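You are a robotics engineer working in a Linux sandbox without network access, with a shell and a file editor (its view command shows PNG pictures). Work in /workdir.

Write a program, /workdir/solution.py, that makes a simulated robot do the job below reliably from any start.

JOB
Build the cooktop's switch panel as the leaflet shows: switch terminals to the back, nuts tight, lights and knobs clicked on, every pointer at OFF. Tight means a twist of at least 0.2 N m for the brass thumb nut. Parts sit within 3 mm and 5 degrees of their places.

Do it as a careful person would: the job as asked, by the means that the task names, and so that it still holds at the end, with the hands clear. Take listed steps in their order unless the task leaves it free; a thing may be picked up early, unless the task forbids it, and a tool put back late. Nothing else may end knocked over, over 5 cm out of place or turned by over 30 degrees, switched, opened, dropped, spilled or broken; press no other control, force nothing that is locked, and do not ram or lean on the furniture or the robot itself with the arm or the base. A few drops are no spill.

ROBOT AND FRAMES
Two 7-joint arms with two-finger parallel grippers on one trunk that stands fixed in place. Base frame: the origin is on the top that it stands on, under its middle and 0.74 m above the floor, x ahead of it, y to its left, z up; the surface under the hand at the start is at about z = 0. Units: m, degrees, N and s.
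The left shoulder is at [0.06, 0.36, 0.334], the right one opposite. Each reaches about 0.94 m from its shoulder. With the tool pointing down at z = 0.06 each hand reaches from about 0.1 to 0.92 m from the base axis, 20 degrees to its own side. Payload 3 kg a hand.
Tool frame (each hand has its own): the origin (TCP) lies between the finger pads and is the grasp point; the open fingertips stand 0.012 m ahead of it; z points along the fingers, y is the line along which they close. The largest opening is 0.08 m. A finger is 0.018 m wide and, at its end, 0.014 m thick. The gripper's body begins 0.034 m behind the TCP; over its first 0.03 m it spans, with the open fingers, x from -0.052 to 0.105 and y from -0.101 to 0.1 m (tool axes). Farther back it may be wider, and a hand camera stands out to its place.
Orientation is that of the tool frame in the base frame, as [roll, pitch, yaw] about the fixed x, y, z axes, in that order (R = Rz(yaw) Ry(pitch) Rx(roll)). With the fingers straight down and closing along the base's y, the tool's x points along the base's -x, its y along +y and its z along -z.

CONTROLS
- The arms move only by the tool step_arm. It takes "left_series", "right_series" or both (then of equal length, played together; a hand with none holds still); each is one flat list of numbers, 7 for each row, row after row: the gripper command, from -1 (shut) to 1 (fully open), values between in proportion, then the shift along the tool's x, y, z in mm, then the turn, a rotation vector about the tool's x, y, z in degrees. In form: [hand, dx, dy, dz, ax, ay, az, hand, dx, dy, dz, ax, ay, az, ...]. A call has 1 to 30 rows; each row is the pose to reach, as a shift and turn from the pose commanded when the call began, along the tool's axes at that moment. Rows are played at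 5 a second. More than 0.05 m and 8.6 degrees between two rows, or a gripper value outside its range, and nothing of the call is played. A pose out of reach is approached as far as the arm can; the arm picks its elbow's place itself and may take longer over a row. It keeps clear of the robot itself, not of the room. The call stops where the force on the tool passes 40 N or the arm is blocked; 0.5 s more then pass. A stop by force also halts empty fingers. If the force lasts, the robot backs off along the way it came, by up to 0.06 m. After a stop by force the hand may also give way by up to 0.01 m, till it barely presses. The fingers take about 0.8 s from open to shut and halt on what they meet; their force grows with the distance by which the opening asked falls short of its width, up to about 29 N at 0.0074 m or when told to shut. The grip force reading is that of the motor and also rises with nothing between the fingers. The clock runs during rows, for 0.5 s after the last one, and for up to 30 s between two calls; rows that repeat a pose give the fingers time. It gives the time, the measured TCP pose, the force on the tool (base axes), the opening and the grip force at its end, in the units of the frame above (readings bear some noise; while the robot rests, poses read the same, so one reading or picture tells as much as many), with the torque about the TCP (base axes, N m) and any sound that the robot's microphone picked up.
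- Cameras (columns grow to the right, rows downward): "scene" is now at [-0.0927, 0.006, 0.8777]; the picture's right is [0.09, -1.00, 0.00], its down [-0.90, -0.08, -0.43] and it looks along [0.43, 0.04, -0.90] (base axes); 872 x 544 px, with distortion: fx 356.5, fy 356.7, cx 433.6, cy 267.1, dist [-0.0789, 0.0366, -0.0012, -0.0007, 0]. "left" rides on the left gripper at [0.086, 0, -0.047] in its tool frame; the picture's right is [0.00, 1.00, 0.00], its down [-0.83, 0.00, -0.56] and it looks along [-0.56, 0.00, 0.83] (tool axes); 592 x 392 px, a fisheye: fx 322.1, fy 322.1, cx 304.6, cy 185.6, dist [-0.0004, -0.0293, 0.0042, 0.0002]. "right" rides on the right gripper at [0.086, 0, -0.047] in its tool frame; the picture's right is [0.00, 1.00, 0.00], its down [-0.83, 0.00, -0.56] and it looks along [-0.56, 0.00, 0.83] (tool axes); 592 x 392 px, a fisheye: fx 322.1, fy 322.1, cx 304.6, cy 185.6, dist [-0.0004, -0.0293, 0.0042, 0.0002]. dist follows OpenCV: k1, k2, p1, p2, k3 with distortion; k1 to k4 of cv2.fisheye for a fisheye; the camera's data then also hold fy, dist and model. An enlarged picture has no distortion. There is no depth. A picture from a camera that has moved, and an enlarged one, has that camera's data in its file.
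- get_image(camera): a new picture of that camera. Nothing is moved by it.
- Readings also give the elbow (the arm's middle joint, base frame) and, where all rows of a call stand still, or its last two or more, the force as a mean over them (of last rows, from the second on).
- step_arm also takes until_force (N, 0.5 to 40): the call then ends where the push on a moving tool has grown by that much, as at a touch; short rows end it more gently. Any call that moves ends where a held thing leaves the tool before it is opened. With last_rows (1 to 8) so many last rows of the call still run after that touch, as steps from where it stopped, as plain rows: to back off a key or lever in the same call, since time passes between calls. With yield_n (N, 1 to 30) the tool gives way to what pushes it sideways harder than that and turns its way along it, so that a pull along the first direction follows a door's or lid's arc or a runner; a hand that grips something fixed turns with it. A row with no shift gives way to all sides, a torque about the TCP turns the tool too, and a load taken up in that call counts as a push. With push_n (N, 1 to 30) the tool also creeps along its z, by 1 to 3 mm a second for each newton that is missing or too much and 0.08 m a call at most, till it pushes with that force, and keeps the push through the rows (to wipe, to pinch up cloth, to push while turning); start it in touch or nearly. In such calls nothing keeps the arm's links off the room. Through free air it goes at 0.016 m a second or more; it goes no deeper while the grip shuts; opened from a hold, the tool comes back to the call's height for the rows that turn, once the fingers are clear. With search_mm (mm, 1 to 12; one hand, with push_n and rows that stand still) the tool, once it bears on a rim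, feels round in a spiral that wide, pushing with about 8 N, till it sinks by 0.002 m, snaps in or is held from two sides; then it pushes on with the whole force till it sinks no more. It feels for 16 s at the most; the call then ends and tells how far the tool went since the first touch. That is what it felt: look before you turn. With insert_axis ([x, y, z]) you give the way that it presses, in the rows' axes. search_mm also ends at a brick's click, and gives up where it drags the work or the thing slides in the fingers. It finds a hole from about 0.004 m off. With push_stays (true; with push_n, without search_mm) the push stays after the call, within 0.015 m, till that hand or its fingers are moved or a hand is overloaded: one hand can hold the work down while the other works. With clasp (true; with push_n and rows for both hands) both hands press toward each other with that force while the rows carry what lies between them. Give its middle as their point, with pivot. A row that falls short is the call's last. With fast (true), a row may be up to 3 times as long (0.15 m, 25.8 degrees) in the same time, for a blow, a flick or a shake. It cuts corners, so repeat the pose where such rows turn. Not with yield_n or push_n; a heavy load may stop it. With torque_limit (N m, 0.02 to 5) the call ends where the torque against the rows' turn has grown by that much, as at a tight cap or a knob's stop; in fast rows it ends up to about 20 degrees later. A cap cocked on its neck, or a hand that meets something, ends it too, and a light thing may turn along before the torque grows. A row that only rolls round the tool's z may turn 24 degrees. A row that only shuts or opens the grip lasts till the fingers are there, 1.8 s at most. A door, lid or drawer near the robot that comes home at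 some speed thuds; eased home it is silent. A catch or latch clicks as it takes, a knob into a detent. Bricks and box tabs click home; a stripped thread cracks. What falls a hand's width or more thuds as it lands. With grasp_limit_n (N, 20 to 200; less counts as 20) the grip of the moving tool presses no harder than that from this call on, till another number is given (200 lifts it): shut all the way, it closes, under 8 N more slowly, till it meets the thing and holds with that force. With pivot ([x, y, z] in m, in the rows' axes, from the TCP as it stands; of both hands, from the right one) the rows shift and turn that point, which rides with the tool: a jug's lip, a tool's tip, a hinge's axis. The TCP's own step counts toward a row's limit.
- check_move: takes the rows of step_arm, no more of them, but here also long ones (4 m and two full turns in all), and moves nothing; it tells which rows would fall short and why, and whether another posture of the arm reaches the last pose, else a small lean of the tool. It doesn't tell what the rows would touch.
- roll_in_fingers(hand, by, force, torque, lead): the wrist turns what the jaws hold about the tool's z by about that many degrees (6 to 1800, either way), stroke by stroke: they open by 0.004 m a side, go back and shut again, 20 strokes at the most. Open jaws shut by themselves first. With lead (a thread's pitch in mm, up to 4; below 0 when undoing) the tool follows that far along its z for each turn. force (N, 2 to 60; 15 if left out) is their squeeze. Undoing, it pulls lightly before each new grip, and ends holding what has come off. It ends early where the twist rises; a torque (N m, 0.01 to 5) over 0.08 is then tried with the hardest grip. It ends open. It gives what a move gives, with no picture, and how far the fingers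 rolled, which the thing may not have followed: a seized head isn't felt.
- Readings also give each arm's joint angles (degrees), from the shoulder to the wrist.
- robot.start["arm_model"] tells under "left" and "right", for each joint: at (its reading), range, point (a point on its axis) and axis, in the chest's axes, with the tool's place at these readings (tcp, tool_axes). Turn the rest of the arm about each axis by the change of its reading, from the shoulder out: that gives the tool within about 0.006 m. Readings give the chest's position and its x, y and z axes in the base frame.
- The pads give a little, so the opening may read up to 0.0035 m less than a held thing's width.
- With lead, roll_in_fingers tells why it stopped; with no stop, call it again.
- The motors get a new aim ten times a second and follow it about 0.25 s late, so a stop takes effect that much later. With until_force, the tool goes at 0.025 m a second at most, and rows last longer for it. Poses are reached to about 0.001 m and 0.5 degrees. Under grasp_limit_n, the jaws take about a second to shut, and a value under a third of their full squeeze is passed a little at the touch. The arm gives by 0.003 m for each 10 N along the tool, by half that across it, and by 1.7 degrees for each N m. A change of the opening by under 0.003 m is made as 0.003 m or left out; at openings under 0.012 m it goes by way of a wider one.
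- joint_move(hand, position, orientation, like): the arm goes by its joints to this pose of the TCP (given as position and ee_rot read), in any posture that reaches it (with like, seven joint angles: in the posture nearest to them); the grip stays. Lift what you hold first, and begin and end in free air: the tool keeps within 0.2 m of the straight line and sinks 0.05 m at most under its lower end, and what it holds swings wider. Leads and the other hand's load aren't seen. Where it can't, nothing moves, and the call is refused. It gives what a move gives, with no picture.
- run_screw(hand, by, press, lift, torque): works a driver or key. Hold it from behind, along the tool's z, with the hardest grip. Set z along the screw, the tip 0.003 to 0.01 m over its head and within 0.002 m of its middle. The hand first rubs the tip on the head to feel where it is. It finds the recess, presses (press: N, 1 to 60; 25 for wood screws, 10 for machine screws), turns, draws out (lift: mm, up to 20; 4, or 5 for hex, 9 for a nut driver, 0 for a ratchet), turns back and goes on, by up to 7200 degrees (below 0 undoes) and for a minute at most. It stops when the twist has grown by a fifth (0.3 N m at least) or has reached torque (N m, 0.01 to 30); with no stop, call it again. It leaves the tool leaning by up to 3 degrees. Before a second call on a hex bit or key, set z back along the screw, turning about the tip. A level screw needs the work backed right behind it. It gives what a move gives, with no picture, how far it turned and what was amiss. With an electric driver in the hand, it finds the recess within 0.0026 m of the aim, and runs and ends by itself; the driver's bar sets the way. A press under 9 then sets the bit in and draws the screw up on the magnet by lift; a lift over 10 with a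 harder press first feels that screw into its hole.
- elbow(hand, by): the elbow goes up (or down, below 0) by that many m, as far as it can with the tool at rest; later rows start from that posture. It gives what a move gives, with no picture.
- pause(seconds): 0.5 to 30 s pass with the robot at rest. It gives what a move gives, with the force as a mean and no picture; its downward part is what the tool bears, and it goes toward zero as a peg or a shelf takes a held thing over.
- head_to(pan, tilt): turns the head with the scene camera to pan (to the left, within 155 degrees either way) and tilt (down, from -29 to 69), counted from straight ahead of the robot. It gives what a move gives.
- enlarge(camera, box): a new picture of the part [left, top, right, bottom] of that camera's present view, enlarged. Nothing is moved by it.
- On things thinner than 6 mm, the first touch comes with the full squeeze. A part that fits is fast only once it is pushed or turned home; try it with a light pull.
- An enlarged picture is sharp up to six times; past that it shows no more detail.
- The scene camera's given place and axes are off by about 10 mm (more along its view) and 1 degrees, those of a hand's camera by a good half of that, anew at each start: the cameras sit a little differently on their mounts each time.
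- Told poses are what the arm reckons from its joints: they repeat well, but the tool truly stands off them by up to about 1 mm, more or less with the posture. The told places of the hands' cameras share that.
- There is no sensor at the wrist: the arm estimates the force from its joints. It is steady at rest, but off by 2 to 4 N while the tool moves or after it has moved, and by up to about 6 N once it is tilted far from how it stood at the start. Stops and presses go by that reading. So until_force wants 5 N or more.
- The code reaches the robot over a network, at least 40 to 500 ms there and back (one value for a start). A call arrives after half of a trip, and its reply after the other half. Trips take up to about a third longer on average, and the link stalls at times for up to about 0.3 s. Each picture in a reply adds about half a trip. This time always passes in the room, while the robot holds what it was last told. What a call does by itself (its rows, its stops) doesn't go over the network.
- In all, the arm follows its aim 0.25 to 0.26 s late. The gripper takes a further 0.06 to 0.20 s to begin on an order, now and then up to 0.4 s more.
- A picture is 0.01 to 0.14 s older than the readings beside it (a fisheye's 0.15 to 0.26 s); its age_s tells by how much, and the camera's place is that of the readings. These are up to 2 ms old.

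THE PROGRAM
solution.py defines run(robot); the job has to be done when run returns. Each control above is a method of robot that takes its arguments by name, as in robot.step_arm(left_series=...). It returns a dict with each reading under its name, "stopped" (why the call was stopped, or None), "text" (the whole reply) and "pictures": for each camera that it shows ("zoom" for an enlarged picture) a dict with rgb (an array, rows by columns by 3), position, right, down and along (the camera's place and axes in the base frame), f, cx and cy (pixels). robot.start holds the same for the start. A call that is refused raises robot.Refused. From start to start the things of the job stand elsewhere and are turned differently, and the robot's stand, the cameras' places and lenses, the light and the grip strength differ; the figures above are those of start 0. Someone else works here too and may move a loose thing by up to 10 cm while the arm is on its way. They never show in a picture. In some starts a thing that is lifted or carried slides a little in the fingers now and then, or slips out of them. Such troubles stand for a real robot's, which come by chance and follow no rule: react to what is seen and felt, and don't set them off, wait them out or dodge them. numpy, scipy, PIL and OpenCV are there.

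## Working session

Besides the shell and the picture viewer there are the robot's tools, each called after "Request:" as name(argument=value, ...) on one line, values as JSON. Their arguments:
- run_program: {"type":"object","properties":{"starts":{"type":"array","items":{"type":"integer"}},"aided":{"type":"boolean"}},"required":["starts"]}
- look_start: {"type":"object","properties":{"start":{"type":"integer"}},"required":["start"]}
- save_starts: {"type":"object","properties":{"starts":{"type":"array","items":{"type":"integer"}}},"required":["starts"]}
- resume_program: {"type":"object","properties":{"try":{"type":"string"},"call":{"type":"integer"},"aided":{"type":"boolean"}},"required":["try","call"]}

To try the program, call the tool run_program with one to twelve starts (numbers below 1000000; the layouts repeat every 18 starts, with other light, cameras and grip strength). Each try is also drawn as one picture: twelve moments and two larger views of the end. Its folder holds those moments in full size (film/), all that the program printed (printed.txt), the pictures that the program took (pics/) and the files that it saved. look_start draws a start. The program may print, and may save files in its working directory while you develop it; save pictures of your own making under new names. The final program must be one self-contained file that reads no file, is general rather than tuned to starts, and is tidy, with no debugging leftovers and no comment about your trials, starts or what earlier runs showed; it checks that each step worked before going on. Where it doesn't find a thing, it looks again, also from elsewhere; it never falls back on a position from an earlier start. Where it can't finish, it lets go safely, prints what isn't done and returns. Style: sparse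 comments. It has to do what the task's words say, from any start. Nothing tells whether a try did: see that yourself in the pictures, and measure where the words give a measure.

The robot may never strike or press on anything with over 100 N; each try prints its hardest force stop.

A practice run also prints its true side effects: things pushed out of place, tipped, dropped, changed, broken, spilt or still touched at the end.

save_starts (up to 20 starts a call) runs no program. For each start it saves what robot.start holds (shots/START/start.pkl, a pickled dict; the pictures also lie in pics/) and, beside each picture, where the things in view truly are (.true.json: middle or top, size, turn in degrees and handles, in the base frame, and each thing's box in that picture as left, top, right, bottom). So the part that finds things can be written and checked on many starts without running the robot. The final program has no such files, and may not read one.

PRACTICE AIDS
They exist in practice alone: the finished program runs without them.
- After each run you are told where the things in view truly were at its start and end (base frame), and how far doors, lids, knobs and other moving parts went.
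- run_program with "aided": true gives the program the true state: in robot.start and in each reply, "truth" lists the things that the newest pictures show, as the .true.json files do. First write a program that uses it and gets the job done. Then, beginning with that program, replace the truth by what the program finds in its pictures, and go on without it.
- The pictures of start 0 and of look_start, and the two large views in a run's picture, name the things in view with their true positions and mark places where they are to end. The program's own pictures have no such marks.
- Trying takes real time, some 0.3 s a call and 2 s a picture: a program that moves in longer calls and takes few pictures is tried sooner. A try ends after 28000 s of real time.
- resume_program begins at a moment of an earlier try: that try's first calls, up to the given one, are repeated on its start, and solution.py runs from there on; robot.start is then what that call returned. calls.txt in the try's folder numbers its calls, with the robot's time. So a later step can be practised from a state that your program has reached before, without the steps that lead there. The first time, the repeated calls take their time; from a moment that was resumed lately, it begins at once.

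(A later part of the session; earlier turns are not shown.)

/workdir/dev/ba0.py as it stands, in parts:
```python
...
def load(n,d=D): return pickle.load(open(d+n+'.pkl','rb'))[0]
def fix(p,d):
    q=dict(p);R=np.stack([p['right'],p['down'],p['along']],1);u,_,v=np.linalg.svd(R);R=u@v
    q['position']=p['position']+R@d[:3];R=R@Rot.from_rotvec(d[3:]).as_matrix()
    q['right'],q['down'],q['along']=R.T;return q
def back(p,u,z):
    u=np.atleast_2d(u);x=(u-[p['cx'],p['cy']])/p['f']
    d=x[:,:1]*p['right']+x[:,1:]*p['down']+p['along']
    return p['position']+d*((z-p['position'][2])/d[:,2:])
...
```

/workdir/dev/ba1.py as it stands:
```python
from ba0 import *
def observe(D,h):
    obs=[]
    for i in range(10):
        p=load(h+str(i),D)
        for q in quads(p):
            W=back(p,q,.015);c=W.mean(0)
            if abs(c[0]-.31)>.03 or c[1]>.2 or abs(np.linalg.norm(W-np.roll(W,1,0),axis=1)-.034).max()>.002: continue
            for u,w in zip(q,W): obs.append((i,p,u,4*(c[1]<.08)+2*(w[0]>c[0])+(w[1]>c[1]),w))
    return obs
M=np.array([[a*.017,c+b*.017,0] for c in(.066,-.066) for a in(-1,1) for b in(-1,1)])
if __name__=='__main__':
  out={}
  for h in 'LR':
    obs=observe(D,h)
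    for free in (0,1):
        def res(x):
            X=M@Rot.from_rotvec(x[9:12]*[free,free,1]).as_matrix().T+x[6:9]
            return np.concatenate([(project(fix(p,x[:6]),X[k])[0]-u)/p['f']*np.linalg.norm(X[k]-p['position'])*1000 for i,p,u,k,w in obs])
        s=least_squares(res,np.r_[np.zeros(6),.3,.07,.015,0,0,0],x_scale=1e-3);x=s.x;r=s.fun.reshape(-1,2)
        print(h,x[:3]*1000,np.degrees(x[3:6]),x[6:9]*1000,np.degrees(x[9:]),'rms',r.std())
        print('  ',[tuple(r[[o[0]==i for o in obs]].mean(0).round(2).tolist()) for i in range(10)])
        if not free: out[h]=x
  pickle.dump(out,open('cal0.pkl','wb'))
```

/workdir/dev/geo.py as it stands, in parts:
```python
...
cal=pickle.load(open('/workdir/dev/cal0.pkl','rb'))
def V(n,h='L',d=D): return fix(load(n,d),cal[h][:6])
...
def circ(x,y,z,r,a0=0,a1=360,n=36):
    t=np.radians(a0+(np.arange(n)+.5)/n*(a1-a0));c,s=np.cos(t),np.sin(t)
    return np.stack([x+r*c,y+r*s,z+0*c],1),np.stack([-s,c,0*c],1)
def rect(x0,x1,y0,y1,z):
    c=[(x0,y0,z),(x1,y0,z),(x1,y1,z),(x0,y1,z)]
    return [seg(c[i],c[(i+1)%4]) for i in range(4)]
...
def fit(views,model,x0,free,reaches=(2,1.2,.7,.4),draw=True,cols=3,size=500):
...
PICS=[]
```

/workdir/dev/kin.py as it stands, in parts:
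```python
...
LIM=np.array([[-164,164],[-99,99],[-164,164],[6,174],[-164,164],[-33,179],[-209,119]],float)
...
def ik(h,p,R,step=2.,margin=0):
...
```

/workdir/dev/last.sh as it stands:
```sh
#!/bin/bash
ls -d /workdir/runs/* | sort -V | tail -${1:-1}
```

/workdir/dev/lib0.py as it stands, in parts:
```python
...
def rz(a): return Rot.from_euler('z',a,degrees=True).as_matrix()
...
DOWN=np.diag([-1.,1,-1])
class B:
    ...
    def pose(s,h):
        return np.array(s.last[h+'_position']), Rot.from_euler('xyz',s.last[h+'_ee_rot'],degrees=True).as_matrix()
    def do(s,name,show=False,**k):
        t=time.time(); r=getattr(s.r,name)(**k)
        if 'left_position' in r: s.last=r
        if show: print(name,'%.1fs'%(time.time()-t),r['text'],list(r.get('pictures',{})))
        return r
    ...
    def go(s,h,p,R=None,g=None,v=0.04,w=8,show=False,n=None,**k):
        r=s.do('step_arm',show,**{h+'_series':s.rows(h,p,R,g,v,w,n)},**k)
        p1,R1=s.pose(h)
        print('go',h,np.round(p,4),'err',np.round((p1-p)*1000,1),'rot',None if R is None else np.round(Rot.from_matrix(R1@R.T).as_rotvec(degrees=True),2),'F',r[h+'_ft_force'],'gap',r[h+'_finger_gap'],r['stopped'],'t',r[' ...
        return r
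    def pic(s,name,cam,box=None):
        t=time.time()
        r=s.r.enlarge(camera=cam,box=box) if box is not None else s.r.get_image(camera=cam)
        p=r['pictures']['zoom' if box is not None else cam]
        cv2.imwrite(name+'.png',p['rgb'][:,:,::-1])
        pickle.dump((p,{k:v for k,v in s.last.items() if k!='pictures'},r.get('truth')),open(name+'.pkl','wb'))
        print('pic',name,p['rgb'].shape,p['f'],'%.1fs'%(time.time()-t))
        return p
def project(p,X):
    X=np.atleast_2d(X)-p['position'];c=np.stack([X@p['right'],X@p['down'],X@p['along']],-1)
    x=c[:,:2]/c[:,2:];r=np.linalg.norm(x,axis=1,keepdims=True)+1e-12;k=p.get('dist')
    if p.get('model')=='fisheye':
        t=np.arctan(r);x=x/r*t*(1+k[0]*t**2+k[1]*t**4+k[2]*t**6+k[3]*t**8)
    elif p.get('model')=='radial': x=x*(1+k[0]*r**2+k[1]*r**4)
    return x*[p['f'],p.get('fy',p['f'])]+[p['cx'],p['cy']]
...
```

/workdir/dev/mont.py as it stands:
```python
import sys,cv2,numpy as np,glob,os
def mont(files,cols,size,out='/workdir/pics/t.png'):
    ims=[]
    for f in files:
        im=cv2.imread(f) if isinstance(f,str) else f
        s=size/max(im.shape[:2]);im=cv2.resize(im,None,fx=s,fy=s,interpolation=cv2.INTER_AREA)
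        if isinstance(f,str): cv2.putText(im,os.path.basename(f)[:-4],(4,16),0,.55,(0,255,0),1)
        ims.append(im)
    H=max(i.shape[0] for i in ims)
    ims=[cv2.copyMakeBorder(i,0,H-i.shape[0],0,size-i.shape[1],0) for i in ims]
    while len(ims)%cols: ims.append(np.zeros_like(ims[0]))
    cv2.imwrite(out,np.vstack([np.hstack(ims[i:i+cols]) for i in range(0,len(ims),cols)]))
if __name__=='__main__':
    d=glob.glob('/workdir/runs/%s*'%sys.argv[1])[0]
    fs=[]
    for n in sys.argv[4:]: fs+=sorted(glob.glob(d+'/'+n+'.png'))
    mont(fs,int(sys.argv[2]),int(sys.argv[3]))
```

View /workdir/pics/t.png

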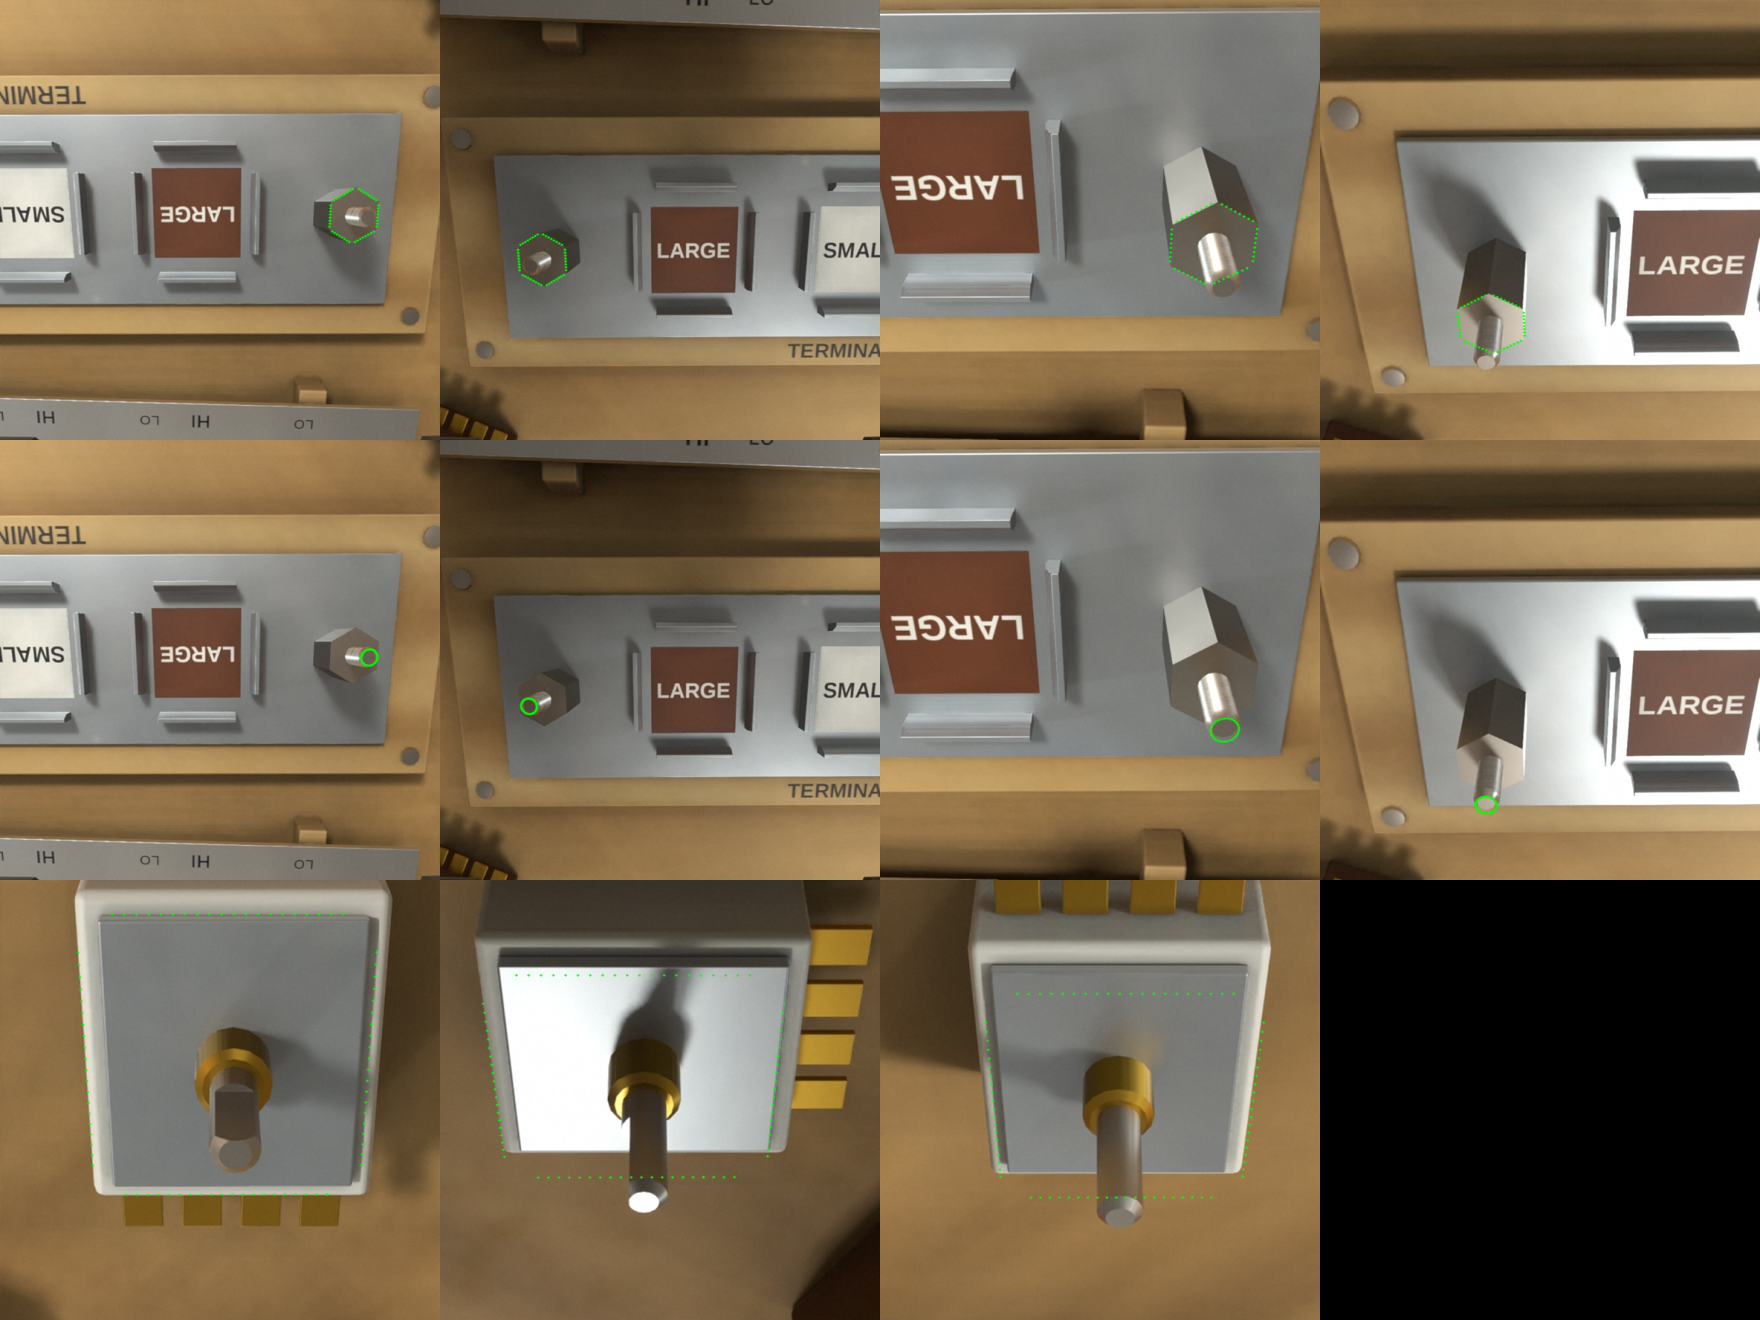

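```bash
cd /workdir/dev && python3 -c "
from geo import *
sw=[V('sw0'),V('sw1'),V('sw2')]
def tri(obs):
    A=[];b=[]
    for p,u in obs:
        d=back(p,u,0)[0]-p['position'];d/=np.linalg.norm(d);M=np.eye(3)-np.outer(d,d);A.append(M);b.append(M@p['position'])
    return np.linalg.lstsq(np.vstack(A),np.concatenate(b),rcond=None)[0]*1000
k=592/440
top=tri([(sw[0],np.array([235,274])*k),(sw[1],np.array([204,322])*k),(sw[2],np.array([240,338])*k)]);print('shaft top',top)
Q=dict(x=top[0],y=top[1],yaw=-135.3)
loc=lambda P:rz(-Q['yaw'])@(P-[Q['x'],Q['y'],0])
print('cover corner',loc(tri([(sw[0],np.array([352,305])*k),(sw[1],np.array([347,88])*k),(sw[2],np.array([112,87])*k)])))
print('terminal corner',loc(tri([(sw[0],np.array([338,345])*k),(sw[1],np.array([432,50])*k)])))
print('terminal root',loc(tri([(sw[2],np.array([116,33])*k),(sw[1],np.array([371,50])*k)])))
x0=dict(Q,a=17,b=19,z=27)
Q=fit(sw,lambda x:rect(-x['a'],x['a'],-x['b'],x['b'],x['z']),x0,list(x0),reaches=(.8,.6,.3),draw=False)
fit(sw,lambda x:[circ(0,0,x['z'],x['r'])],dict(Q,r=2,z=top[2]),['r','z'],reaches=(.4,.3),draw=False)
def swm(x): return rect(-Q['a'],Q['a'],-Q['b'],Q['b'],Q['z'])+rect(-20,20,-22,22,25)+[circ(0,0,top[2],2),circ(0,0,32,4.8)]+rect(-17,17,22,31,15)
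fit(sw,swm,Q,['yaw'],reaches=(.1,))
kn=[V('knob0','R'),V('knob1','R')]
a=tri([(kn[0],np.array([220,328])*k),(kn[1],np.array([204,316])*k)]);b=tri([(kn[0],np.array([233,421])*k),(kn[1],np.array([97,283])*k)]);print('mark',a,b)
K=dict(x=448,y=-206,yaw=-97,r=17.5,z=4)
K=fit(kn,lambda x:[circ(0,0,x['z'],x['r'],n=60)],K,['x','y','r','z'],reaches=(1.5,1,.5,.3),draw=False)
K=fit(kn,lambda x:rect(-x['w'],x['w'],x['b0'],x['b1'],x['zz'])+[circ(0,0,K['z'],K['r'],n=60)],dict(K,w=1.3,b0=5,b1=16,zz=24),['w','b0','b1','zz','yaw'],reaches=(1,.5,.3))
N=fit([V('nut0','R')],lambda x:[circ(0,0,15,x['r']),circ(0,0,15,x['R'],-10,190)],dict(x=336,y=-224,yaw=0,r=3.3,R=12.6),['x','y','r','R'])
N=fit([V('ring0','R')],lambda x:[circ(0,0,9,x['r']),circ(0,0,8.3,x['R'],-10,190)],dict(x=385,y=-439,yaw=0,r=5.5,R=21),['x','y','r','R'])
B=[V('block'),fix(pickle.load(open('/workdir/runs/003_start0/a1.pkl','rb'))[0],cal['L'][:6])]
for z in (18,20,22,24): print(z,back(B[0],np.array([[155,233],[339,233],[70,166],[428,166],[89,291],[401,291]])*k,z/1000).round(4)[:,:2].ravel()*1000, project(B[1],back(B[0],np.array([[155,233],[339,233]])*k,z/1000)).ravel()*1.25)
print(back(V('light0'),np.array([[117,172],[225,172],[366,180],[200,108],[200,236],[300,137],[300,218]])*k,.0065)[:,:2].ravel()*1000)
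mont(PICS,4,440)
"
```

```text
shaft top [394.21 394.51  52.34]
cover corner [-16.71  19.03  25.83]
terminal corner [-16.45  30.74  17.66]
terminal root [-16.43  22.58  17.88]
{'x': 394.3, 'y': 394.59, 'yaw': -135.39, 'a': 16.66, 'b': 18.62, 'z': 26.59} med 0.023
{'r': 1.9, 'z': 52.46} med 0.069
{'yaw': -135.37} med 0.045
mark [ 451.12 -208.43   25.95] [ 464.23 -207.8    21.49]
{'x': 447.81, 'y': -206.85, 'r': 18.56, 'z': 5.56} med 0.039
{'w': 1.45, 'b0': 3.94, 'b1': 15.81, 'zz': 23.77, 'yaw': -97.23} med 0.038
{'x': 335.62, 'y': -223.99, 'r': 3.33, 'R': 12.43} med 0.019
{'x': 384.24, 'y': -439.31, 'r': 5.55, 'R': 20.81} med 0.026
18 [464.7 292.9 464.9 337.4 446.6 275.  446.8 355.1 482.8 274.6 483.  355.6] [373.65 383.94 471.2  380.94]
20 [463.3 293.1 463.5 336.9 445.5 275.5 445.7 354.5 481.2 275.1 481.4 354.9] [374.06 385.8  471.46 382.76]
22 [462.  293.3 462.1 336.5 444.4 276.  444.6 353.8 479.5 275.5 479.7 354.3] [374.47 387.72 471.72 384.62]
24 [460.6 293.5 460.7 336.1 443.2 276.4 443.4 353.1 477.9 276.  478.1 353.6] [374.89 389.68 471.98 386.53]
[509.56 339.73 509.65 350.62 510.73 364.9  502.17 348.23 517.57 347.96 505.57 358.08 515.37 358.33]
```

View /workdir/pics/t.png

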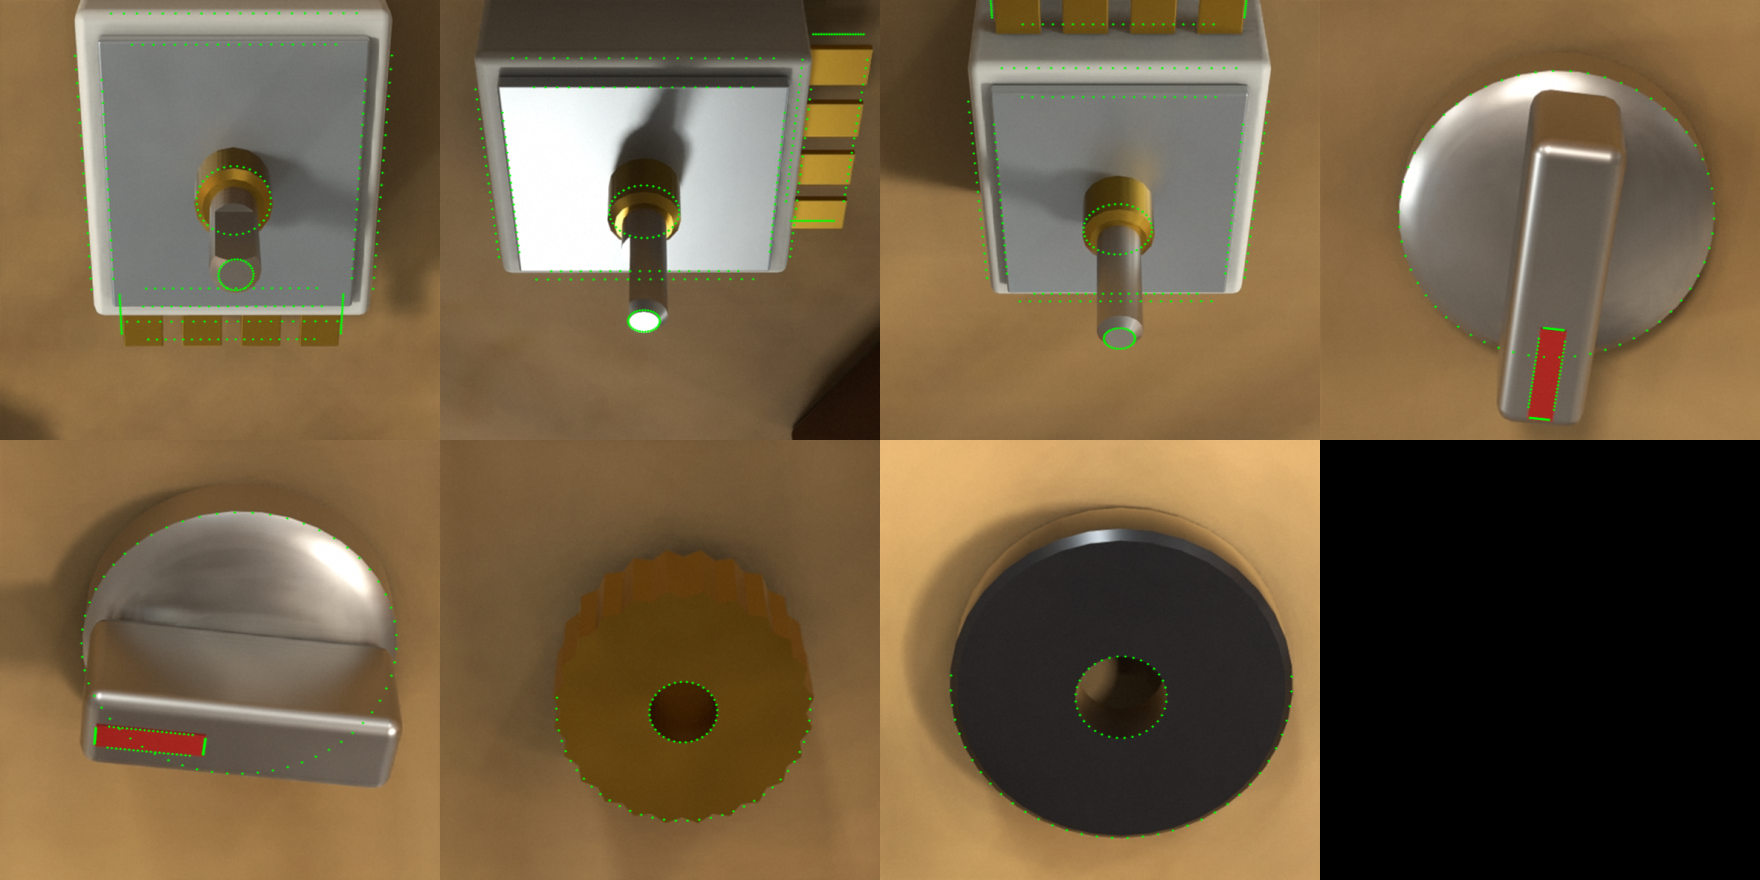

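```bash
cd /workdir
cat >> dev/lib0.py <<'EOF'
def fine(b,h,p,R,tol=.00025,n=4):
    for i in range(n):
        p1,R1=b.pose(h)
        if np.linalg.norm(p1-p)<tol and np.linalg.norm(Rot.from_matrix(R1@R.T).as_rotvec(degrees=True))<.15: break
        b.go(h,p,R,n=1)
def grip(b,h,w,n=1,**k):
    b.g[h]=w/40-1
    r=b.do('step_arm',**{h+'_series':[float(b.g[h]),0,0,0,0,0,0]*n},**k)
    print('grip',w,r[h+'_finger_gap'],r[h+'_gripper_force'],r[h+'_position'],r[h+'_ft_force'],r['stopped'],r['clock'])
def extra(r):
    print('   >>',[l for l in r['text'].split('\n') if not l.startswith(('left','right','chest','head','clock'))])
def truth(r,name):
    print('   truth',[(t['centre'],t['yaw'],t['tilt']) for t in r.get('truth',[]) if name in t['name']])
def tool(yaw): return rz(yaw+90)@DOWN
EOF
cat > solution.py <<'EOF'
import sys,os; sys.path.insert(0,'/workdir/dev')
from kin import *
def jm(b,h,p,R,flip=False):
    J=ik(h,np.array(p),R,1,3);now=np.array(b.last[h+'_joint angles'])
    c=np.abs(J-now).sum(1)*.1+((abs(J[:,4])<120)*500 if flip else abs(J[:,4])*.5+abs(J[:,2]))+np.maximum(0,J[:,3]-168)*5
    J=J[c.argmin()]
    x=b.do('joint_move',hand=h,position=list(map(float,p)),orientation=list(map(float,Rot.from_matrix(R).as_euler('xyz',degrees=True))),like=list(map(float,J)))
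    print('JM',J.round(),x[h+'_joint angles'],x['stopped'],x['clock'])
def run(robot):
    b=B(robot);h='left'
    P=np.array([.30357,.035,0])
    def sw(c,yaw,u,side,flip,off=(0,0,0)):
        c=np.array([c[0]+.0005,c[1]-.0002,0])-rz(yaw)@[0,.0045,0]
        R=tool(yaw+side)
        jm(b,h,c+[0,0,.13],R,flip)
        b.go(h,c+[0,0,.07],R,g=.4);fine(b,h,c+[0,0,.07],R)
        b.go(h,c+[0,0,.022],R,v=.012);fine(b,h,c+[0,0,.022],R)
        grip(b,h,0)
        b.go(h,c+[0,0,.13],R,v=.02)
        b.pic('held%d'%u,h,[200,130,410,340])
        R=tool(-90+side);t=P+[0,-u/1000,0]+off
        jm(b,h,t+[0,0,.13],R)
        b.go(h,t+[0,0,.05],R,v=.02);fine(b,h,t+[0,0,.05],R)
        b.pic('over%d'%u,h,[150,80,460,390])
        r=b.go(h,t+[0,0,.033],R,v=.003,until_force=8);extra(r)
        r=b.do('pause',seconds=.5);print(r[h+'_position'],r[h+'_ft_force'])
        grip(b,h,47)
        r=b.go(h,t+[0,0,.13],R,v=.02)
        r=robot.get_image(camera=h);truth(r,'switch')
    b.go('right',[.4,-.5,.3],DOWN)
    sw((.382,.298),-73,-99,0,False)
    sw((.397,.392),-135,-33,0,False,(.002,0,0))
    sw((.207,.241),-116,33,180,True)
    sw((.246,.351),112,99,0,True,(0,.0015,0))
    b.pic('end','scene',[355,210,520,300])
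EOF
```

```text
(no output)
```

Request:
run_program(starts=[0], aided=true)

```text
start 0: the program crashed; ended at 71 s after 58 calls; force stops 0; side effects: none; picture: runs/007_start0/film.png
truly, at the start (base frame, m): brown burner switch middle [0.207, 0.241, 0.026], turned -116.0 degrees; white burner switch middle [0.246, 0.351, 0.026], turned 112.0 degrees; brown burner switch middle [0.382, 0.298, 0.026], turned -73.0 degrees; white burner switch middle [0.397, 0.392, 0.026], turned -135.0 degrees; dial plate middle [0.408, 0.057, 0.018], turned -92.0 degrees; dial ring middle [0.226, -0.22, 0.005], turned -76.0 degrees; dial ring middle [0.263, -0.414, 0.005], turned 158.0 degrees; dial ring middle [0.15, -0.053, 0.005], turned -158.0 degrees; dial ring middle [0.385, -0.439, 0.005], turned -59.0 degrees; brass thumb nut middle [0.24, -0.295, 0.008], turned 20.0 degrees; brass thumb nut middle [0.336, -0.224, 0.008], turned 157.0 degrees; red pilot light middle [0.509, 0.352, 0.007], turned -89.0 degrees; orange pilot light middle [0.504, 0.239, 0.006], turned 20.0 degrees; burner knob middle [0.448, -0.207, 0.012], turned -97.0 degrees; burner knob middle [0.391, -0.324, 0.012], turned -101.0 degrees; burner knob middle [0.486, -0.088, 0.012], turned 73.0 degrees
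truly, at the end (base frame, m): brown burner switch middle [0.207, 0.241, 0.026], turned -116.0 degrees; white burner switch middle [0.246, 0.351, 0.026], turned 112.0 degrees; brown burner switch middle [0.308, 0.134, 0.041], turned -90.0 degrees; white burner switch middle [0.307, 0.069, 0.046], turned -90.0 degrees; dial plate middle [0.408, 0.057, 0.018], turned -92.0 degrees; dial ring middle [0.226, -0.22, 0.005], turned -76.0 degrees; dial ring middle [0.263, -0.414, 0.005], turned 158.0 degrees; dial ring middle [0.15, -0.053, 0.005], turned -158.0 degrees; dial ring middle [0.385, -0.439, 0.005], turned -59.0 degrees; brass thumb nut middle [0.24, -0.295, 0.008], turned 20.0 degrees; brass thumb nut middle [0.336, -0.224, 0.008], turned 157.0 degrees; red pilot light middle [0.509, 0.352, 0.007], turned -89.0 degrees; orange pilot light middle [0.504, 0.239, 0.006], turned 20.0 degrees; burner knob middle [0.448, -0.207, 0.012], turned -97.0 degrees; burner knob middle [0.391, -0.324, 0.012], turned -101.0 degrees; burner knob middle [0.486, -0.088, 0.012], turned 73.0 degrees
as far along as the tool got t 56.5
   >> ["stopped in row 4 (left hand): the force on the tool changed by as much as was asked; the commanded pose now lies on the row's line, as far along as the tool got"]
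[0.3064, 0.0681, 0.0452] [0.3, 0.1, 0.3]
grip 47 0.0476 0.1 [0.3064, 0.0681, 0.0451] [0.4, 0.2, 0.0] None 58.9
go left [0.3056 0.068  0.13  ] err [-0.2  0.3  0.1] rot [-0.  -0.1 -0. ] F [0.0, 0.0, -0.5] gap 0.0476 None t 60.6
   truth [([0.207, 0.241, 0.026], -116.0, 0), ([0.246, 0.351, 0.026], 112.0, 0), ([0.308, 0.134, 0.041], -90.0, 0), ([0.307, 0.069, 0.046], -90.0, 11)]
JM [ 93. -11. -46. 164. 161. -24.  39.] [95.5, -11.5, -47.5, 164.9, 158.8, -24.2, 42.2] None 65.5
go left [0.2035 0.2428 0.07  ] err [-0.1 -0.5 41.7] rot [-0.09  0.27 -0.2 ] F [0.7, -1.3, 1.0] gap 0.0564 None t 66.4
go left [0.2035 0.2428 0.07  ] err [-0.2 -0.3 41.7] rot [-0.14  0.18 -0.2 ] F [0.5, -1.3, 0.9] gap 0.0564 None t 67.3
go left [0.2035 0.2428 0.07  ] err [-0.2 -0.3 41.7] rot [-0.14  0.18 -0.2 ] F [0.7, -1.3, 0.9] gap 0.0564 None t 68.2
go left [0.2035 0.2428 0.07  ] err [-0.2 -0.3 41.7] rot [-0.14  0.18 -0.2 ] F [0.8, -1.3, 0.9] gap 0.0564 None t 69.1
go left [0.2035 0.2428 0.07  ] err [-0.2 -0.3 41.7] rot [-0.14  0.18 -0.2 ] F [0.3, -1.4, 0.8] gap 0.0564 None t 70.0
go left [0.2035 0.2428 0.022 ] err [-0.2 -0.3 89.7] rot [-0.14  0.18 -0.2 ] F [0.5, -1.3, 0.9] gap 0.0564 None t 70.9
Traceback (most recent call last):
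  File "solution.py", line 33, in run
    sw((.207,.241),-116,33,180,True)
    ~~^^^^^^^^^^^^^^^^^^^^^^^^^^^^^^
  File "solution.py", line 17, in sw
    b.go(h,c+[0,0,.022],R,v=.012);fine(b,h,c+[0,0,.022],R)
                                  ~~~~^^^^^^^^^^^^^^^^^^^^
  File "/workdir/dev/lib0.py", line 58, in fine
    b.go(h,p,R,n=1)
    ~~~~^^^^^^^^^^^
  File "/workdir/dev/lib0.py", line 25, in go
    r=s.do('step_arm',show,**{h+'_series':s.rows(h,p,R,g,v,w,n)},**k)
  File "/workdir/dev/lib0.py", line 13, in do
    t=time.time(); r=getattr(s.r,name)(**k)
                     ~~~~~~~~~~~~~~~~~^^^^^
Refused: row 1 steps farther than a row can; nothing moved
```

```bash
cd $(/workdir/dev/last.sh) && pwd && head -48 printed.txt | cut -c1-200
```

```text
/workdir/runs/007_start0
go right [ 0.4 -0.5  0.3] err [-0.5  0.4 -0.9] rot [ 0.2 -0.2  0. ] F [-1.2, 0.5, 0.5] gap 0.0801 None t 2.4
JM [ 11. -12.   1. 170.   0.  22.  28.] [9.5, -12.3, 2.0, 169.9, 1.2, 22.3, 27.5] None 4.2
go left [0.3782 0.2965 0.07  ] err [ 0.  -0.2  0.4] rot [-0.  -0.   0.1] F [0.3, 0.4, 1.1] gap 0.0559 None t 5.3
go left [0.3782 0.2965 0.07  ] err [-0.1 -0.3  0.5] rot [-0.  -0.   0.1] F [0.3, 0.6, 1.0] gap 0.0559 None t 6.2
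go left [0.3782 0.2965 0.07  ] err [-0.3 -0.4 -0.4] rot [ 0.   0.  -0.4] F [0.4, 0.4, 0.8] gap 0.0559 None t 7.1
go left [0.3782 0.2965 0.07  ] err [ 0.9  0.6 -0.4] rot [0.  0.  0.1] F [-0.1, -0.2, 0.4] gap 0.0559 None t 8.0
go left [0.3782 0.2965 0.07  ] err [-0.3 -0.3  0.6] rot [0.  0.  0.1] F [-0.2, 0.4, -0.6] gap 0.0559 None t 8.9
go left [0.3782 0.2965 0.022 ] err [-0.4  0.2 -0.4] rot [-0.1  -0.03  0.1 ] F [0.3, -0.9, -0.1] gap 0.0559 None t 10.6
go left [0.3782 0.2965 0.022 ] err [ 0.4  0.1 -0.3] rot [0.  0.  0.1] F [0.0, -0.4, -0.5] gap 0.0559 None t 11.5
go left [0.3782 0.2965 0.022 ] err [-0.5  0.   0.7] rot [ 0.   0.  -0.4] F [0.6, -0.4, -0.9] gap 0.0559 None t 12.4
go left [0.3782 0.2965 0.022 ] err [ 0.5  0.1 -0.4] rot [-0.  -0.   0.1] F [0.3, -0.1, -1.1] gap 0.0559 None t 13.3
go left [0.3782 0.2965 0.022 ] err [-0.7 -0.8 -0.4] rot [-0.  -0.   0.1] F [0.2, 0.4, -1.1] gap 0.0559 None t 14.2
grip 0 0.0395 28.5 [0.3776, 0.2957, 0.0217] [0.1, 0.1, -0.8] None 16.1
go left [0.3782 0.2965 0.13  ] err [-0.1 -0.1  0.4] rot [-0.  -0.   0.1] F [-0.3, -0.5, -1.0] gap 0.0395 None t 18.0
pic held-99 (592, 592, 3) 800.6 1.0s
JM [ 43. -11.  -0. 168.  -0.  22.  43.] [41.5, -10.9, 1.5, 168.5, 0.5, 22.3, 42.8] None 20.1
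go left [0.3036 0.134  0.05  ] err [-0.7  0.5 -0.1] rot [ 0.1 -0.  -0.3] F [-0.5, -0.1, -0.1] gap 0.0395 None t 21.6
go left [0.3036 0.134  0.05  ] err [ 0.5 -0.4  0.2] rot [-0.   0.4  0.2] F [-0.2, 0.1, -0.5] gap 0.0395 None t 22.5
go left [0.3036 0.134  0.05  ] err [ 0.3 -0.3  0. ] rot [ 0.1 -0.1  0.2] F [-0.2, -0.1, -0.2] gap 0.0395 None t 23.4
go left [0.3036 0.134  0.05  ] err [-1.4  0.   0.6] rot [-0.2 -0.1 -0.2] F [0.3, -0.4, -0.8] gap 0.0395 None t 24.3
go left [0.3036 0.134  0.05  ] err [ 1.   0.2 -0.5] rot [-0.2 -0.1 -0.2] F [-0.4, -0.1, -0.3] gap 0.0395 None t 25.2
pic over-99 (592, 592, 3) 470.4 1.1s
go left [0.3036 0.134  0.033 ] err [-0.1 -0.2  3.7] rot [0.1 0.1 0.2] F [-0.5, 0.3, 1.4] gap 0.0395 stopped in row 6 (left hand): the force on the tool changed by as much as was asked; the commanded p
   >> ["stopped in row 6 (left hand): the force on the tool changed by as much as was asked; the commanded pose now lies on the row's line, as far along as the tool got"]
[0.3035, 0.1338, 0.0367] [-0.6, -0.5, 1.0]
grip 47 0.0476 0.1 [0.3035, 0.1338, 0.0366] [-0.5, -0.4, 1.0] None 29.8
go left [0.3036 0.134  0.13  ] err [-0.2  0.6  0.5] rot [0.1 0.  0.2] F [-0.3, -1.4, -0.8] gap 0.0476 None t 31.5
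   truth [([0.207, 0.241, 0.026], -116.0, 0), ([0.246, 0.351, 0.026], 112.0, 0), ([0.308, 0.134, 0.041], -90.0, 0), ([0.397, 0.392, 0.026], -135.0, 0)]
JM [ -6. -10.   0. 168.   0.  23. -51.] [-5.4, -10.3, -0.6, 167.7, -0.5, 22.7, -50.6] None 34.9
go left [0.3943 0.395  0.07  ] err [ 0.2  0.1 -0.3] rot [0.07 0.07 0.1 ] F [0.7, 0.3, 0.7] gap 0.0564 None t 36.0
go left [0.3943 0.395  0.07  ] err [-0.1  0.  -0.1] rot [0.07 0.07 0.1 ] F [0.6, 0.3, 0.8] gap 0.0564 None t 36.9
go left [0.3943 0.395  0.022 ] err [ 0.5 -0.8  0.7] rot [-0.42  0.   -0.4 ] F [1.0, -0.7, -0.3] gap 0.0564 None t 38.4
go left [0.3943 0.395  0.022 ] err [ 0.3  0.1 -0.3] rot [ 0.14 -0.42  0.1 ] F [1.1, -0.8, -0.1] gap 0.0564 None t 39.3
go left [0.3943 0.395  0.022 ] err [-0.5  0.   0.7] rot [0.14 0.   0.1 ] F [0.7, -0.8, -0.3] gap 0.0564 None t 40.2
go left [0.3943 0.395  0.022 ] err [ 0.4 -0.2 -0.7] rot [0.07 0.07 0.1 ] F [0.6, -0.6, -0.4] gap 0.0564 None t 41.1
go left [0.3943 0.395  0.022 ] err [-0.6 -0.2  0.7] rot [0.14 0.   0.1 ] F [1.2, -0.3, -0.7] gap 0.0564 None t 42.1
grip 0 0.0395 29.2 [0.3937, 0.3948, 0.0225] [0.9, -0.1, -0.9] None 43.9
go left [0.3943 0.395  0.13  ] err [ 0.3  0.6 -0.1] rot [-0.28  0.28 -0.  ] F [1.3, -0.6, -1.9] gap 0.0395 None t 45.8
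pic held-33 (592, 592, 3) 800.6 1.3s
JM [ 51.  -4.  -1. 160.  -0.  24.  50.] [43.2, -3.8, 7.0, 159.9, 1.0, 23.6, 49.2] None 49.4
go left [0.3056 0.068  0.05  ] err [-0.4  0.6 -0.6] rot [ 0.1 -0.  -0.1] F [0.4, 0.3, -0.2] gap 0.0395 None t 51.1
go left [0.3056 0.068  0.05  ] err [0.7 0.8 0.1] rot [ 0.2  0.2 -0. ] F [0.0, -0.2, -0.7] gap 0.0395 None t 52.0
go left [0.3056 0.068  0.05  ] err [-0.5 -0.5  0. ] rot [ 0.2  0.1 -0. ] F [0.3, 0.2, -0.5] gap 0.0395 None t 52.9
go left [0.3056 0.068  0.05  ] err [-0.5 -0.2 -0.2] rot [-0.4  0.1  0. ] F [0.4, 0.1, -0.3] gap 0.0395 None t 53.8
go left [0.3056 0.068  0.05  ] err [ 0.7 -0.3  0.5] rot [ 0.2 -0.4  0. ] F [0.3, -0.1, -0.9] gap 0.0395 None t 54.7
pic over-33 (592, 592, 3) 470.4 1.1s
go left [0.3056 0.068  0.033 ] err [ 0.7  0.  12.2] rot [-0.  -0.1 -0. ] F [0.3, 0.2, 0.4] gap 0.0395 stopped in row 4 (left hand): the force on the tool changed by as much as was asked; the commanded
   >> ["stopped in row 4 (left hand): the force on the tool changed by as much as was asked; the commanded pose now lies on the row's line, as far along as the tool got"]
```

```bash
cd /workdir
cat > solution.py <<'EOF'
import sys,os; sys.path.insert(0,'/workdir/dev')
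from kin import *
def run(robot):
    b=B(robot);h='right';rng=np.random.default_rng(0);out=[]
    def chk(h,*poses):
        p0,R0=b.pose(h);rows=[]
        for p,R in poses:
            d=R0.T@(np.array(p)-p0); a=Rot.from_matrix(R0.T@R).as_rotvec(degrees=True)
            rows+=[1,*map(float,d*1000),*map(float,a)]
        return robot.check_move(**{h+'_series':rows})['text'].replace(h+' hand would fall short: ','').replace(' (1 is at the shoulder)','')
    def jm(h,p,R,J):
        t=b.last['clock'];J0=np.array(b.last[h+'_joint angles'])
        x=b.do('joint_move',hand=h,position=list(map(float,p)),orientation=list(map(float,Rot.from_matrix(R).as_euler('xyz',degrees=True))),like=list(map(float,J)))
        out.append(('jm',J0,J,x[h+'_joint angles'],x['clock']-t))
    b.go('left',[.35,.6,.33],DOWN)
    b.go(h,[.4,-.3,.25],DOWN)
    b.go(h,[.35,-.1,.2],DOWN)
    for z in (.03,.1,.2,.3):
        for yaw in (0,90):
            for y in (0,):
                out.append(('pole',z,yaw,y,chk(h,([.25,y,z],rz(yaw)@DOWN),([0,y,z],rz(yaw)@DOWN))))
    b.go(h,[.35,-.15,.2],rz(180)@DOWN)
    for z in (.02,.1,.2,.3):
        out.append(('pole',z,180,0,chk(h,([.25,0,z],rz(180)@DOWN),([0,0,z],rz(180)@DOWN))))
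        out.append(('pole side',z,180,0,chk(h,([.25,-.07,z],rz(180)@DOWN),([0,-.07,z],rz(180)@DOWN))))
    for i in range(40):
        a=rng.uniform(-60,25);z=rng.choice([.05,.08,.12,.16,.2]);yaw=rng.choice([180,180,180,150,-150,90,-90,0])
        d=rz(a)[:,0];S=np.array([.06,-.36,0]);R=rz(a+yaw)@DOWN
        p=S+.26*d+[0,0,.16]
        J=ik(h,p,R,2,4);J=J[(abs(J[:,2])<75)]
        if not len(J): continue
        J=J[rng.integers(len(J))]
        try: jm(h,p,R,J)
        except robot.Refused as e: out.append(('refused',J,str(e)));continue
        J0=b.last[h+'_joint angles']
        b.go(h,S+.26*d+[0,0,z],R,v=.025);J1=b.last[h+'_joint angles']
        t=chk(h,(S+.08*d+[0,0,z],R))
        r=b.go(h,S+.08*d+[0,0,z],R,v=.02)
        out.append(('in',a,z,yaw,J0,J1,r[h+'_joint angles'],r[h+'_position'],t,r['stopped']))
        b.go(h,S+.26*d+[0,0,z],R);b.go(h,p,R)
        pickle.dump(out,open('guard.pkl','wb'))
    sys.stdout.write(' '*3000+'\n')
EOF
```

```text
(no output)
```

Request:
run_program(starts=[1], aided=true)

```text
start 1: the program ran to its end; ended at 15 s after 20 calls; force stops 0; side effects: none; picture: runs/008_start1/film.png
truly, at the start (base frame, m): brown burner switch middle [0.303, 0.395, 0.026], turned -88.0 degrees; white burner switch middle [0.168, 0.486, 0.026], turned -91.0 degrees; brown burner switch middle [0.388, 0.382, 0.026], turned 160.0 degrees; white burner switch middle [0.32, 0.489, 0.026], turned 11.0 degrees; dial plate middle [0.407, 0.163, 0.018], turned -90.0 degrees; dial ring middle [0.51, 0.076, 0.005], turned 110.0 degrees; dial ring middle [0.183, -0.196, 0.005], turned 68.0 degrees; dial ring middle [0.403, -0.335, 0.005], turned -95.0 degrees; dial ring middle [0.171, 0.075, 0.005], turned 140.0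 degrees; brass thumb nut middle [0.279, -0.306, 0.008], turned 173.0 degrees; brass thumb nut middle [0.282, -0.214, 0.008], turned -67.0 degrees; red pilot light middle [0.513, 0.463, 0.006], turned 5.0 degrees; orange pilot light middle [0.423, 0.484, 0.007], turned 169.0 degrees; burner knob middle [0.388, -0.103, 0.012], turned -143.0 degrees; burner knob middle [0.428, -0.193, 0.012], turned -68.0 degrees; burner knob middle [0.457, -0.106, 0.012], turned 143.0 degrees
truly, at the end (base frame, m): brown burner switch middle [0.303, 0.395, 0.026], turned -88.0 degrees; white burner switch middle [0.168, 0.486, 0.026], turned -91.0 degrees; brown burner switch middle [0.388, 0.382, 0.026], turned 160.0 degrees; white burner switch middle [0.32, 0.489, 0.026], turned 11.0 degrees; dial plate middle [0.407, 0.163, 0.018], turned -90.0 degrees; dial ring middle [0.51, 0.076, 0.005], turned 110.0 degrees; dial ring middle [0.183, -0.196, 0.005], turned 68.0 degrees; dial ring middle [0.403, -0.335, 0.005], turned -95.0 degrees; dial ring middle [0.171, 0.075, 0.005], turned 140.0 degrees; brass thumb nut middle [0.279, -0.306, 0.008], turned 173.0 degrees; brass thumb nut middle [0.282, -0.214, 0.008], turned -67.0 degrees; red pilot light middle [0.513, 0.463, 0.006], turned 5.0 degrees; orange pilot light middle [0.423, 0.484, 0.007], turned 169.0 degrees; burner knob middle [0.388, -0.103, 0.012], turned -143.0 degrees; burner knob middle [0.428, -0.193, 0.012], turned -68.0 degrees; burner knob middle [0.457, -0.106, 0.012], turned 143.0 degrees
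```

```bash
cd /workdir/dev && python3 -c "
from kin import *
rs=np.arange(.14,.36,.015)
print('     '+''.join('%8.3f'%r for r in rs))
for lim in (60,100,170):
  print('J3<',lim)
  for z in (.013,.04,.06,.08,.1,.13,.16,.2,.25):
    s=''
    for r in rs:
        J=ik('right',np.array([.06+r,-.36,z]),rz(120)@DOWN,1,0);J=J[(abs(J[:,2])<lim)]
        if not len(J): s+='       .';continue
        m=np.minimum(J-LIM[:,0],LIM[:,1]-J)[:,:6].min(1);k=m.argmax()
        s+='%4d/%3d'%(m[k],abs(J[k,4]))
    print('%.3f'%z,s)
"
```

```text
        0.140   0.155   0.170   0.185   0.200   0.215   0.230   0.245   0.260   0.275   0.290   0.305   0.320   0.335   0.350
J3< 60
0.013    5/158   7/155  10/153  12/151  14/149  16/147  18/144  21/142  23/139  23/126  20/142  18/144  17/ 84  19/ 86  21/ 88
0.040    4/159   6/157   8/154  10/152  13/150  15/148  17/145  19/143  20/143  18/145  16/146  15/148  14/ 79  16/ 78  18/ 77
0.060    3/160   5/158   7/155   9/153  12/151  14/149  17/146  17/145  16/146  15/148  13/149  12/150  10/152  13/ 61  15/ 63
0.080        .       .   2/161   9/154  11/152  14/149  15/148  14/149  13/150  12/151  10/153   9/154   8/155   7/ 15  10/ 29
0.100    1/161   4/159       .       .       .   0/163   6/157  10/153   9/153   8/154   7/155   6/156   5/158   6/ 17   9/  7
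0.130    1/162   4/159   6/157   8/155   6/157       .       .       .       .   1/162   3/159   3/ 44   5/ 39   7/ 33   9/ 27
0.160    1/162   1/161   2/161   2/161   2/161   1/162   1/162       .       .   0/ 54   2/ 52   4/ 48   6/ 45   8/ 41  11/ 37
0.200        .       .       .       .       .       .       .       .   0/ 57   2/ 55   4/ 53   6/ 51   8/ 48  11/ 45  13/ 42
0.250        .       .       .       .       .       .   1/ 58   3/ 59   6/ 60   7/ 59   9/ 57  11/ 55  13/ 53  15/ 51  17/ 48
J3< 100
0.013    5/158   7/155  10/153  12/151  14/149  16/147  18/144  21/142  23/139  23/126  20/142  18/144  17/ 84  19/ 86  21/ 88
0.040    4/159   6/157   8/154  10/152  13/150  15/148  17/145  19/143  20/143  18/145  16/146  15/148  14/ 86  17/ 84  19/ 82
0.060    3/160   5/158   7/155   9/153  12/151  14/149  17/146  17/145  16/146  15/148  13/149  12/150  13/ 83  15/ 84  18/ 85
0.080    2/161   4/158   7/156   9/154  11/152  14/149  15/148  14/149  13/150  12/151  10/153   9/154  12/ 86  14/ 86  17/ 87
0.100    1/161   4/159   6/157   9/154  11/152  12/151  11/152  10/153   9/153   8/154   7/155   8/ 82  11/ 86  14/ 86  16/ 85
0.130    1/162   4/159   6/157   8/155   7/155   7/156   6/156   5/157   5/158   4/159   5/ 83   8/ 86  10/ 84  13/ 83  16/ 82
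0.160    1/162   1/161   2/161   2/161   2/161   1/162   1/162   1/162   0/ 81   3/ 81   6/ 83   8/ 81  11/ 81  13/ 80  16/ 80
0.200        .       .       .       .       .       .       .   0/ 71   2/ 72   5/ 72   7/ 74  10/ 74  12/ 74  14/ 72  17/ 73
0.250        .       .       .       .       .       .   1/ 58   3/ 59   6/ 61   8/ 62  10/ 63  13/ 64  15/ 63  17/ 64  19/ 65
J3< 170
0.013    5/158   7/155  10/153  12/151  14/149  16/147  18/144  21/142  23/139  23/126  20/142  18/144  17/ 84  19/ 86  21/ 88
0.040    4/159   6/157   8/154  10/152  13/150  15/148  17/145  19/143  20/143  18/145  16/146  15/148  14/ 86  17/ 84  19/ 82
0.060    3/160   5/158   7/155   9/153  12/151  14/149  17/146  17/145  16/146  15/148  13/149  12/150  13/ 83  15/ 84  18/ 85
0.080    2/161   4/158   7/156   9/154  11/152  14/149  15/148  14/149  13/150  12/151  10/153   9/154  12/ 86  14/ 86  17/ 87
0.100    1/161   4/159   6/157   9/154  11/152  12/151  11/152  10/153   9/153   8/154   7/155   8/ 82  11/ 86  14/ 86  16/ 85
0.130    1/162   4/159   6/157   8/155   7/155   7/156   6/156   5/157   5/158   4/159   5/ 83   8/ 86  10/ 84  13/ 83  16/ 82
0.160    1/162   1/161   2/161   2/161   2/161   1/162   1/162   1/162   0/ 81   3/ 81   6/ 83   8/ 81  11/ 81  13/ 80  16/ 80
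0.200        .       .       .       .       .       .       .   0/ 71   2/ 72   5/ 72   7/ 74  10/ 74  12/ 74  14/ 72  17/ 73
0.250        .       .       .       .       .       .   1/ 58   3/ 59   6/ 61   8/ 62  10/ 63  13/ 64  15/ 63  17/ 64  19/ 65
```

```bash
cd /workdir && sed -i 's/z=rng.choice(\[.05,.08,.12,.16,.2\])/z=rng.choice([.05,.05,.07,.09,.11,.13])/; s/p=S+.26\*d+\[0,0,.16\]/p=S+.26*d+[0,0,.115]/' solution.py
```

```text
(no output)
```

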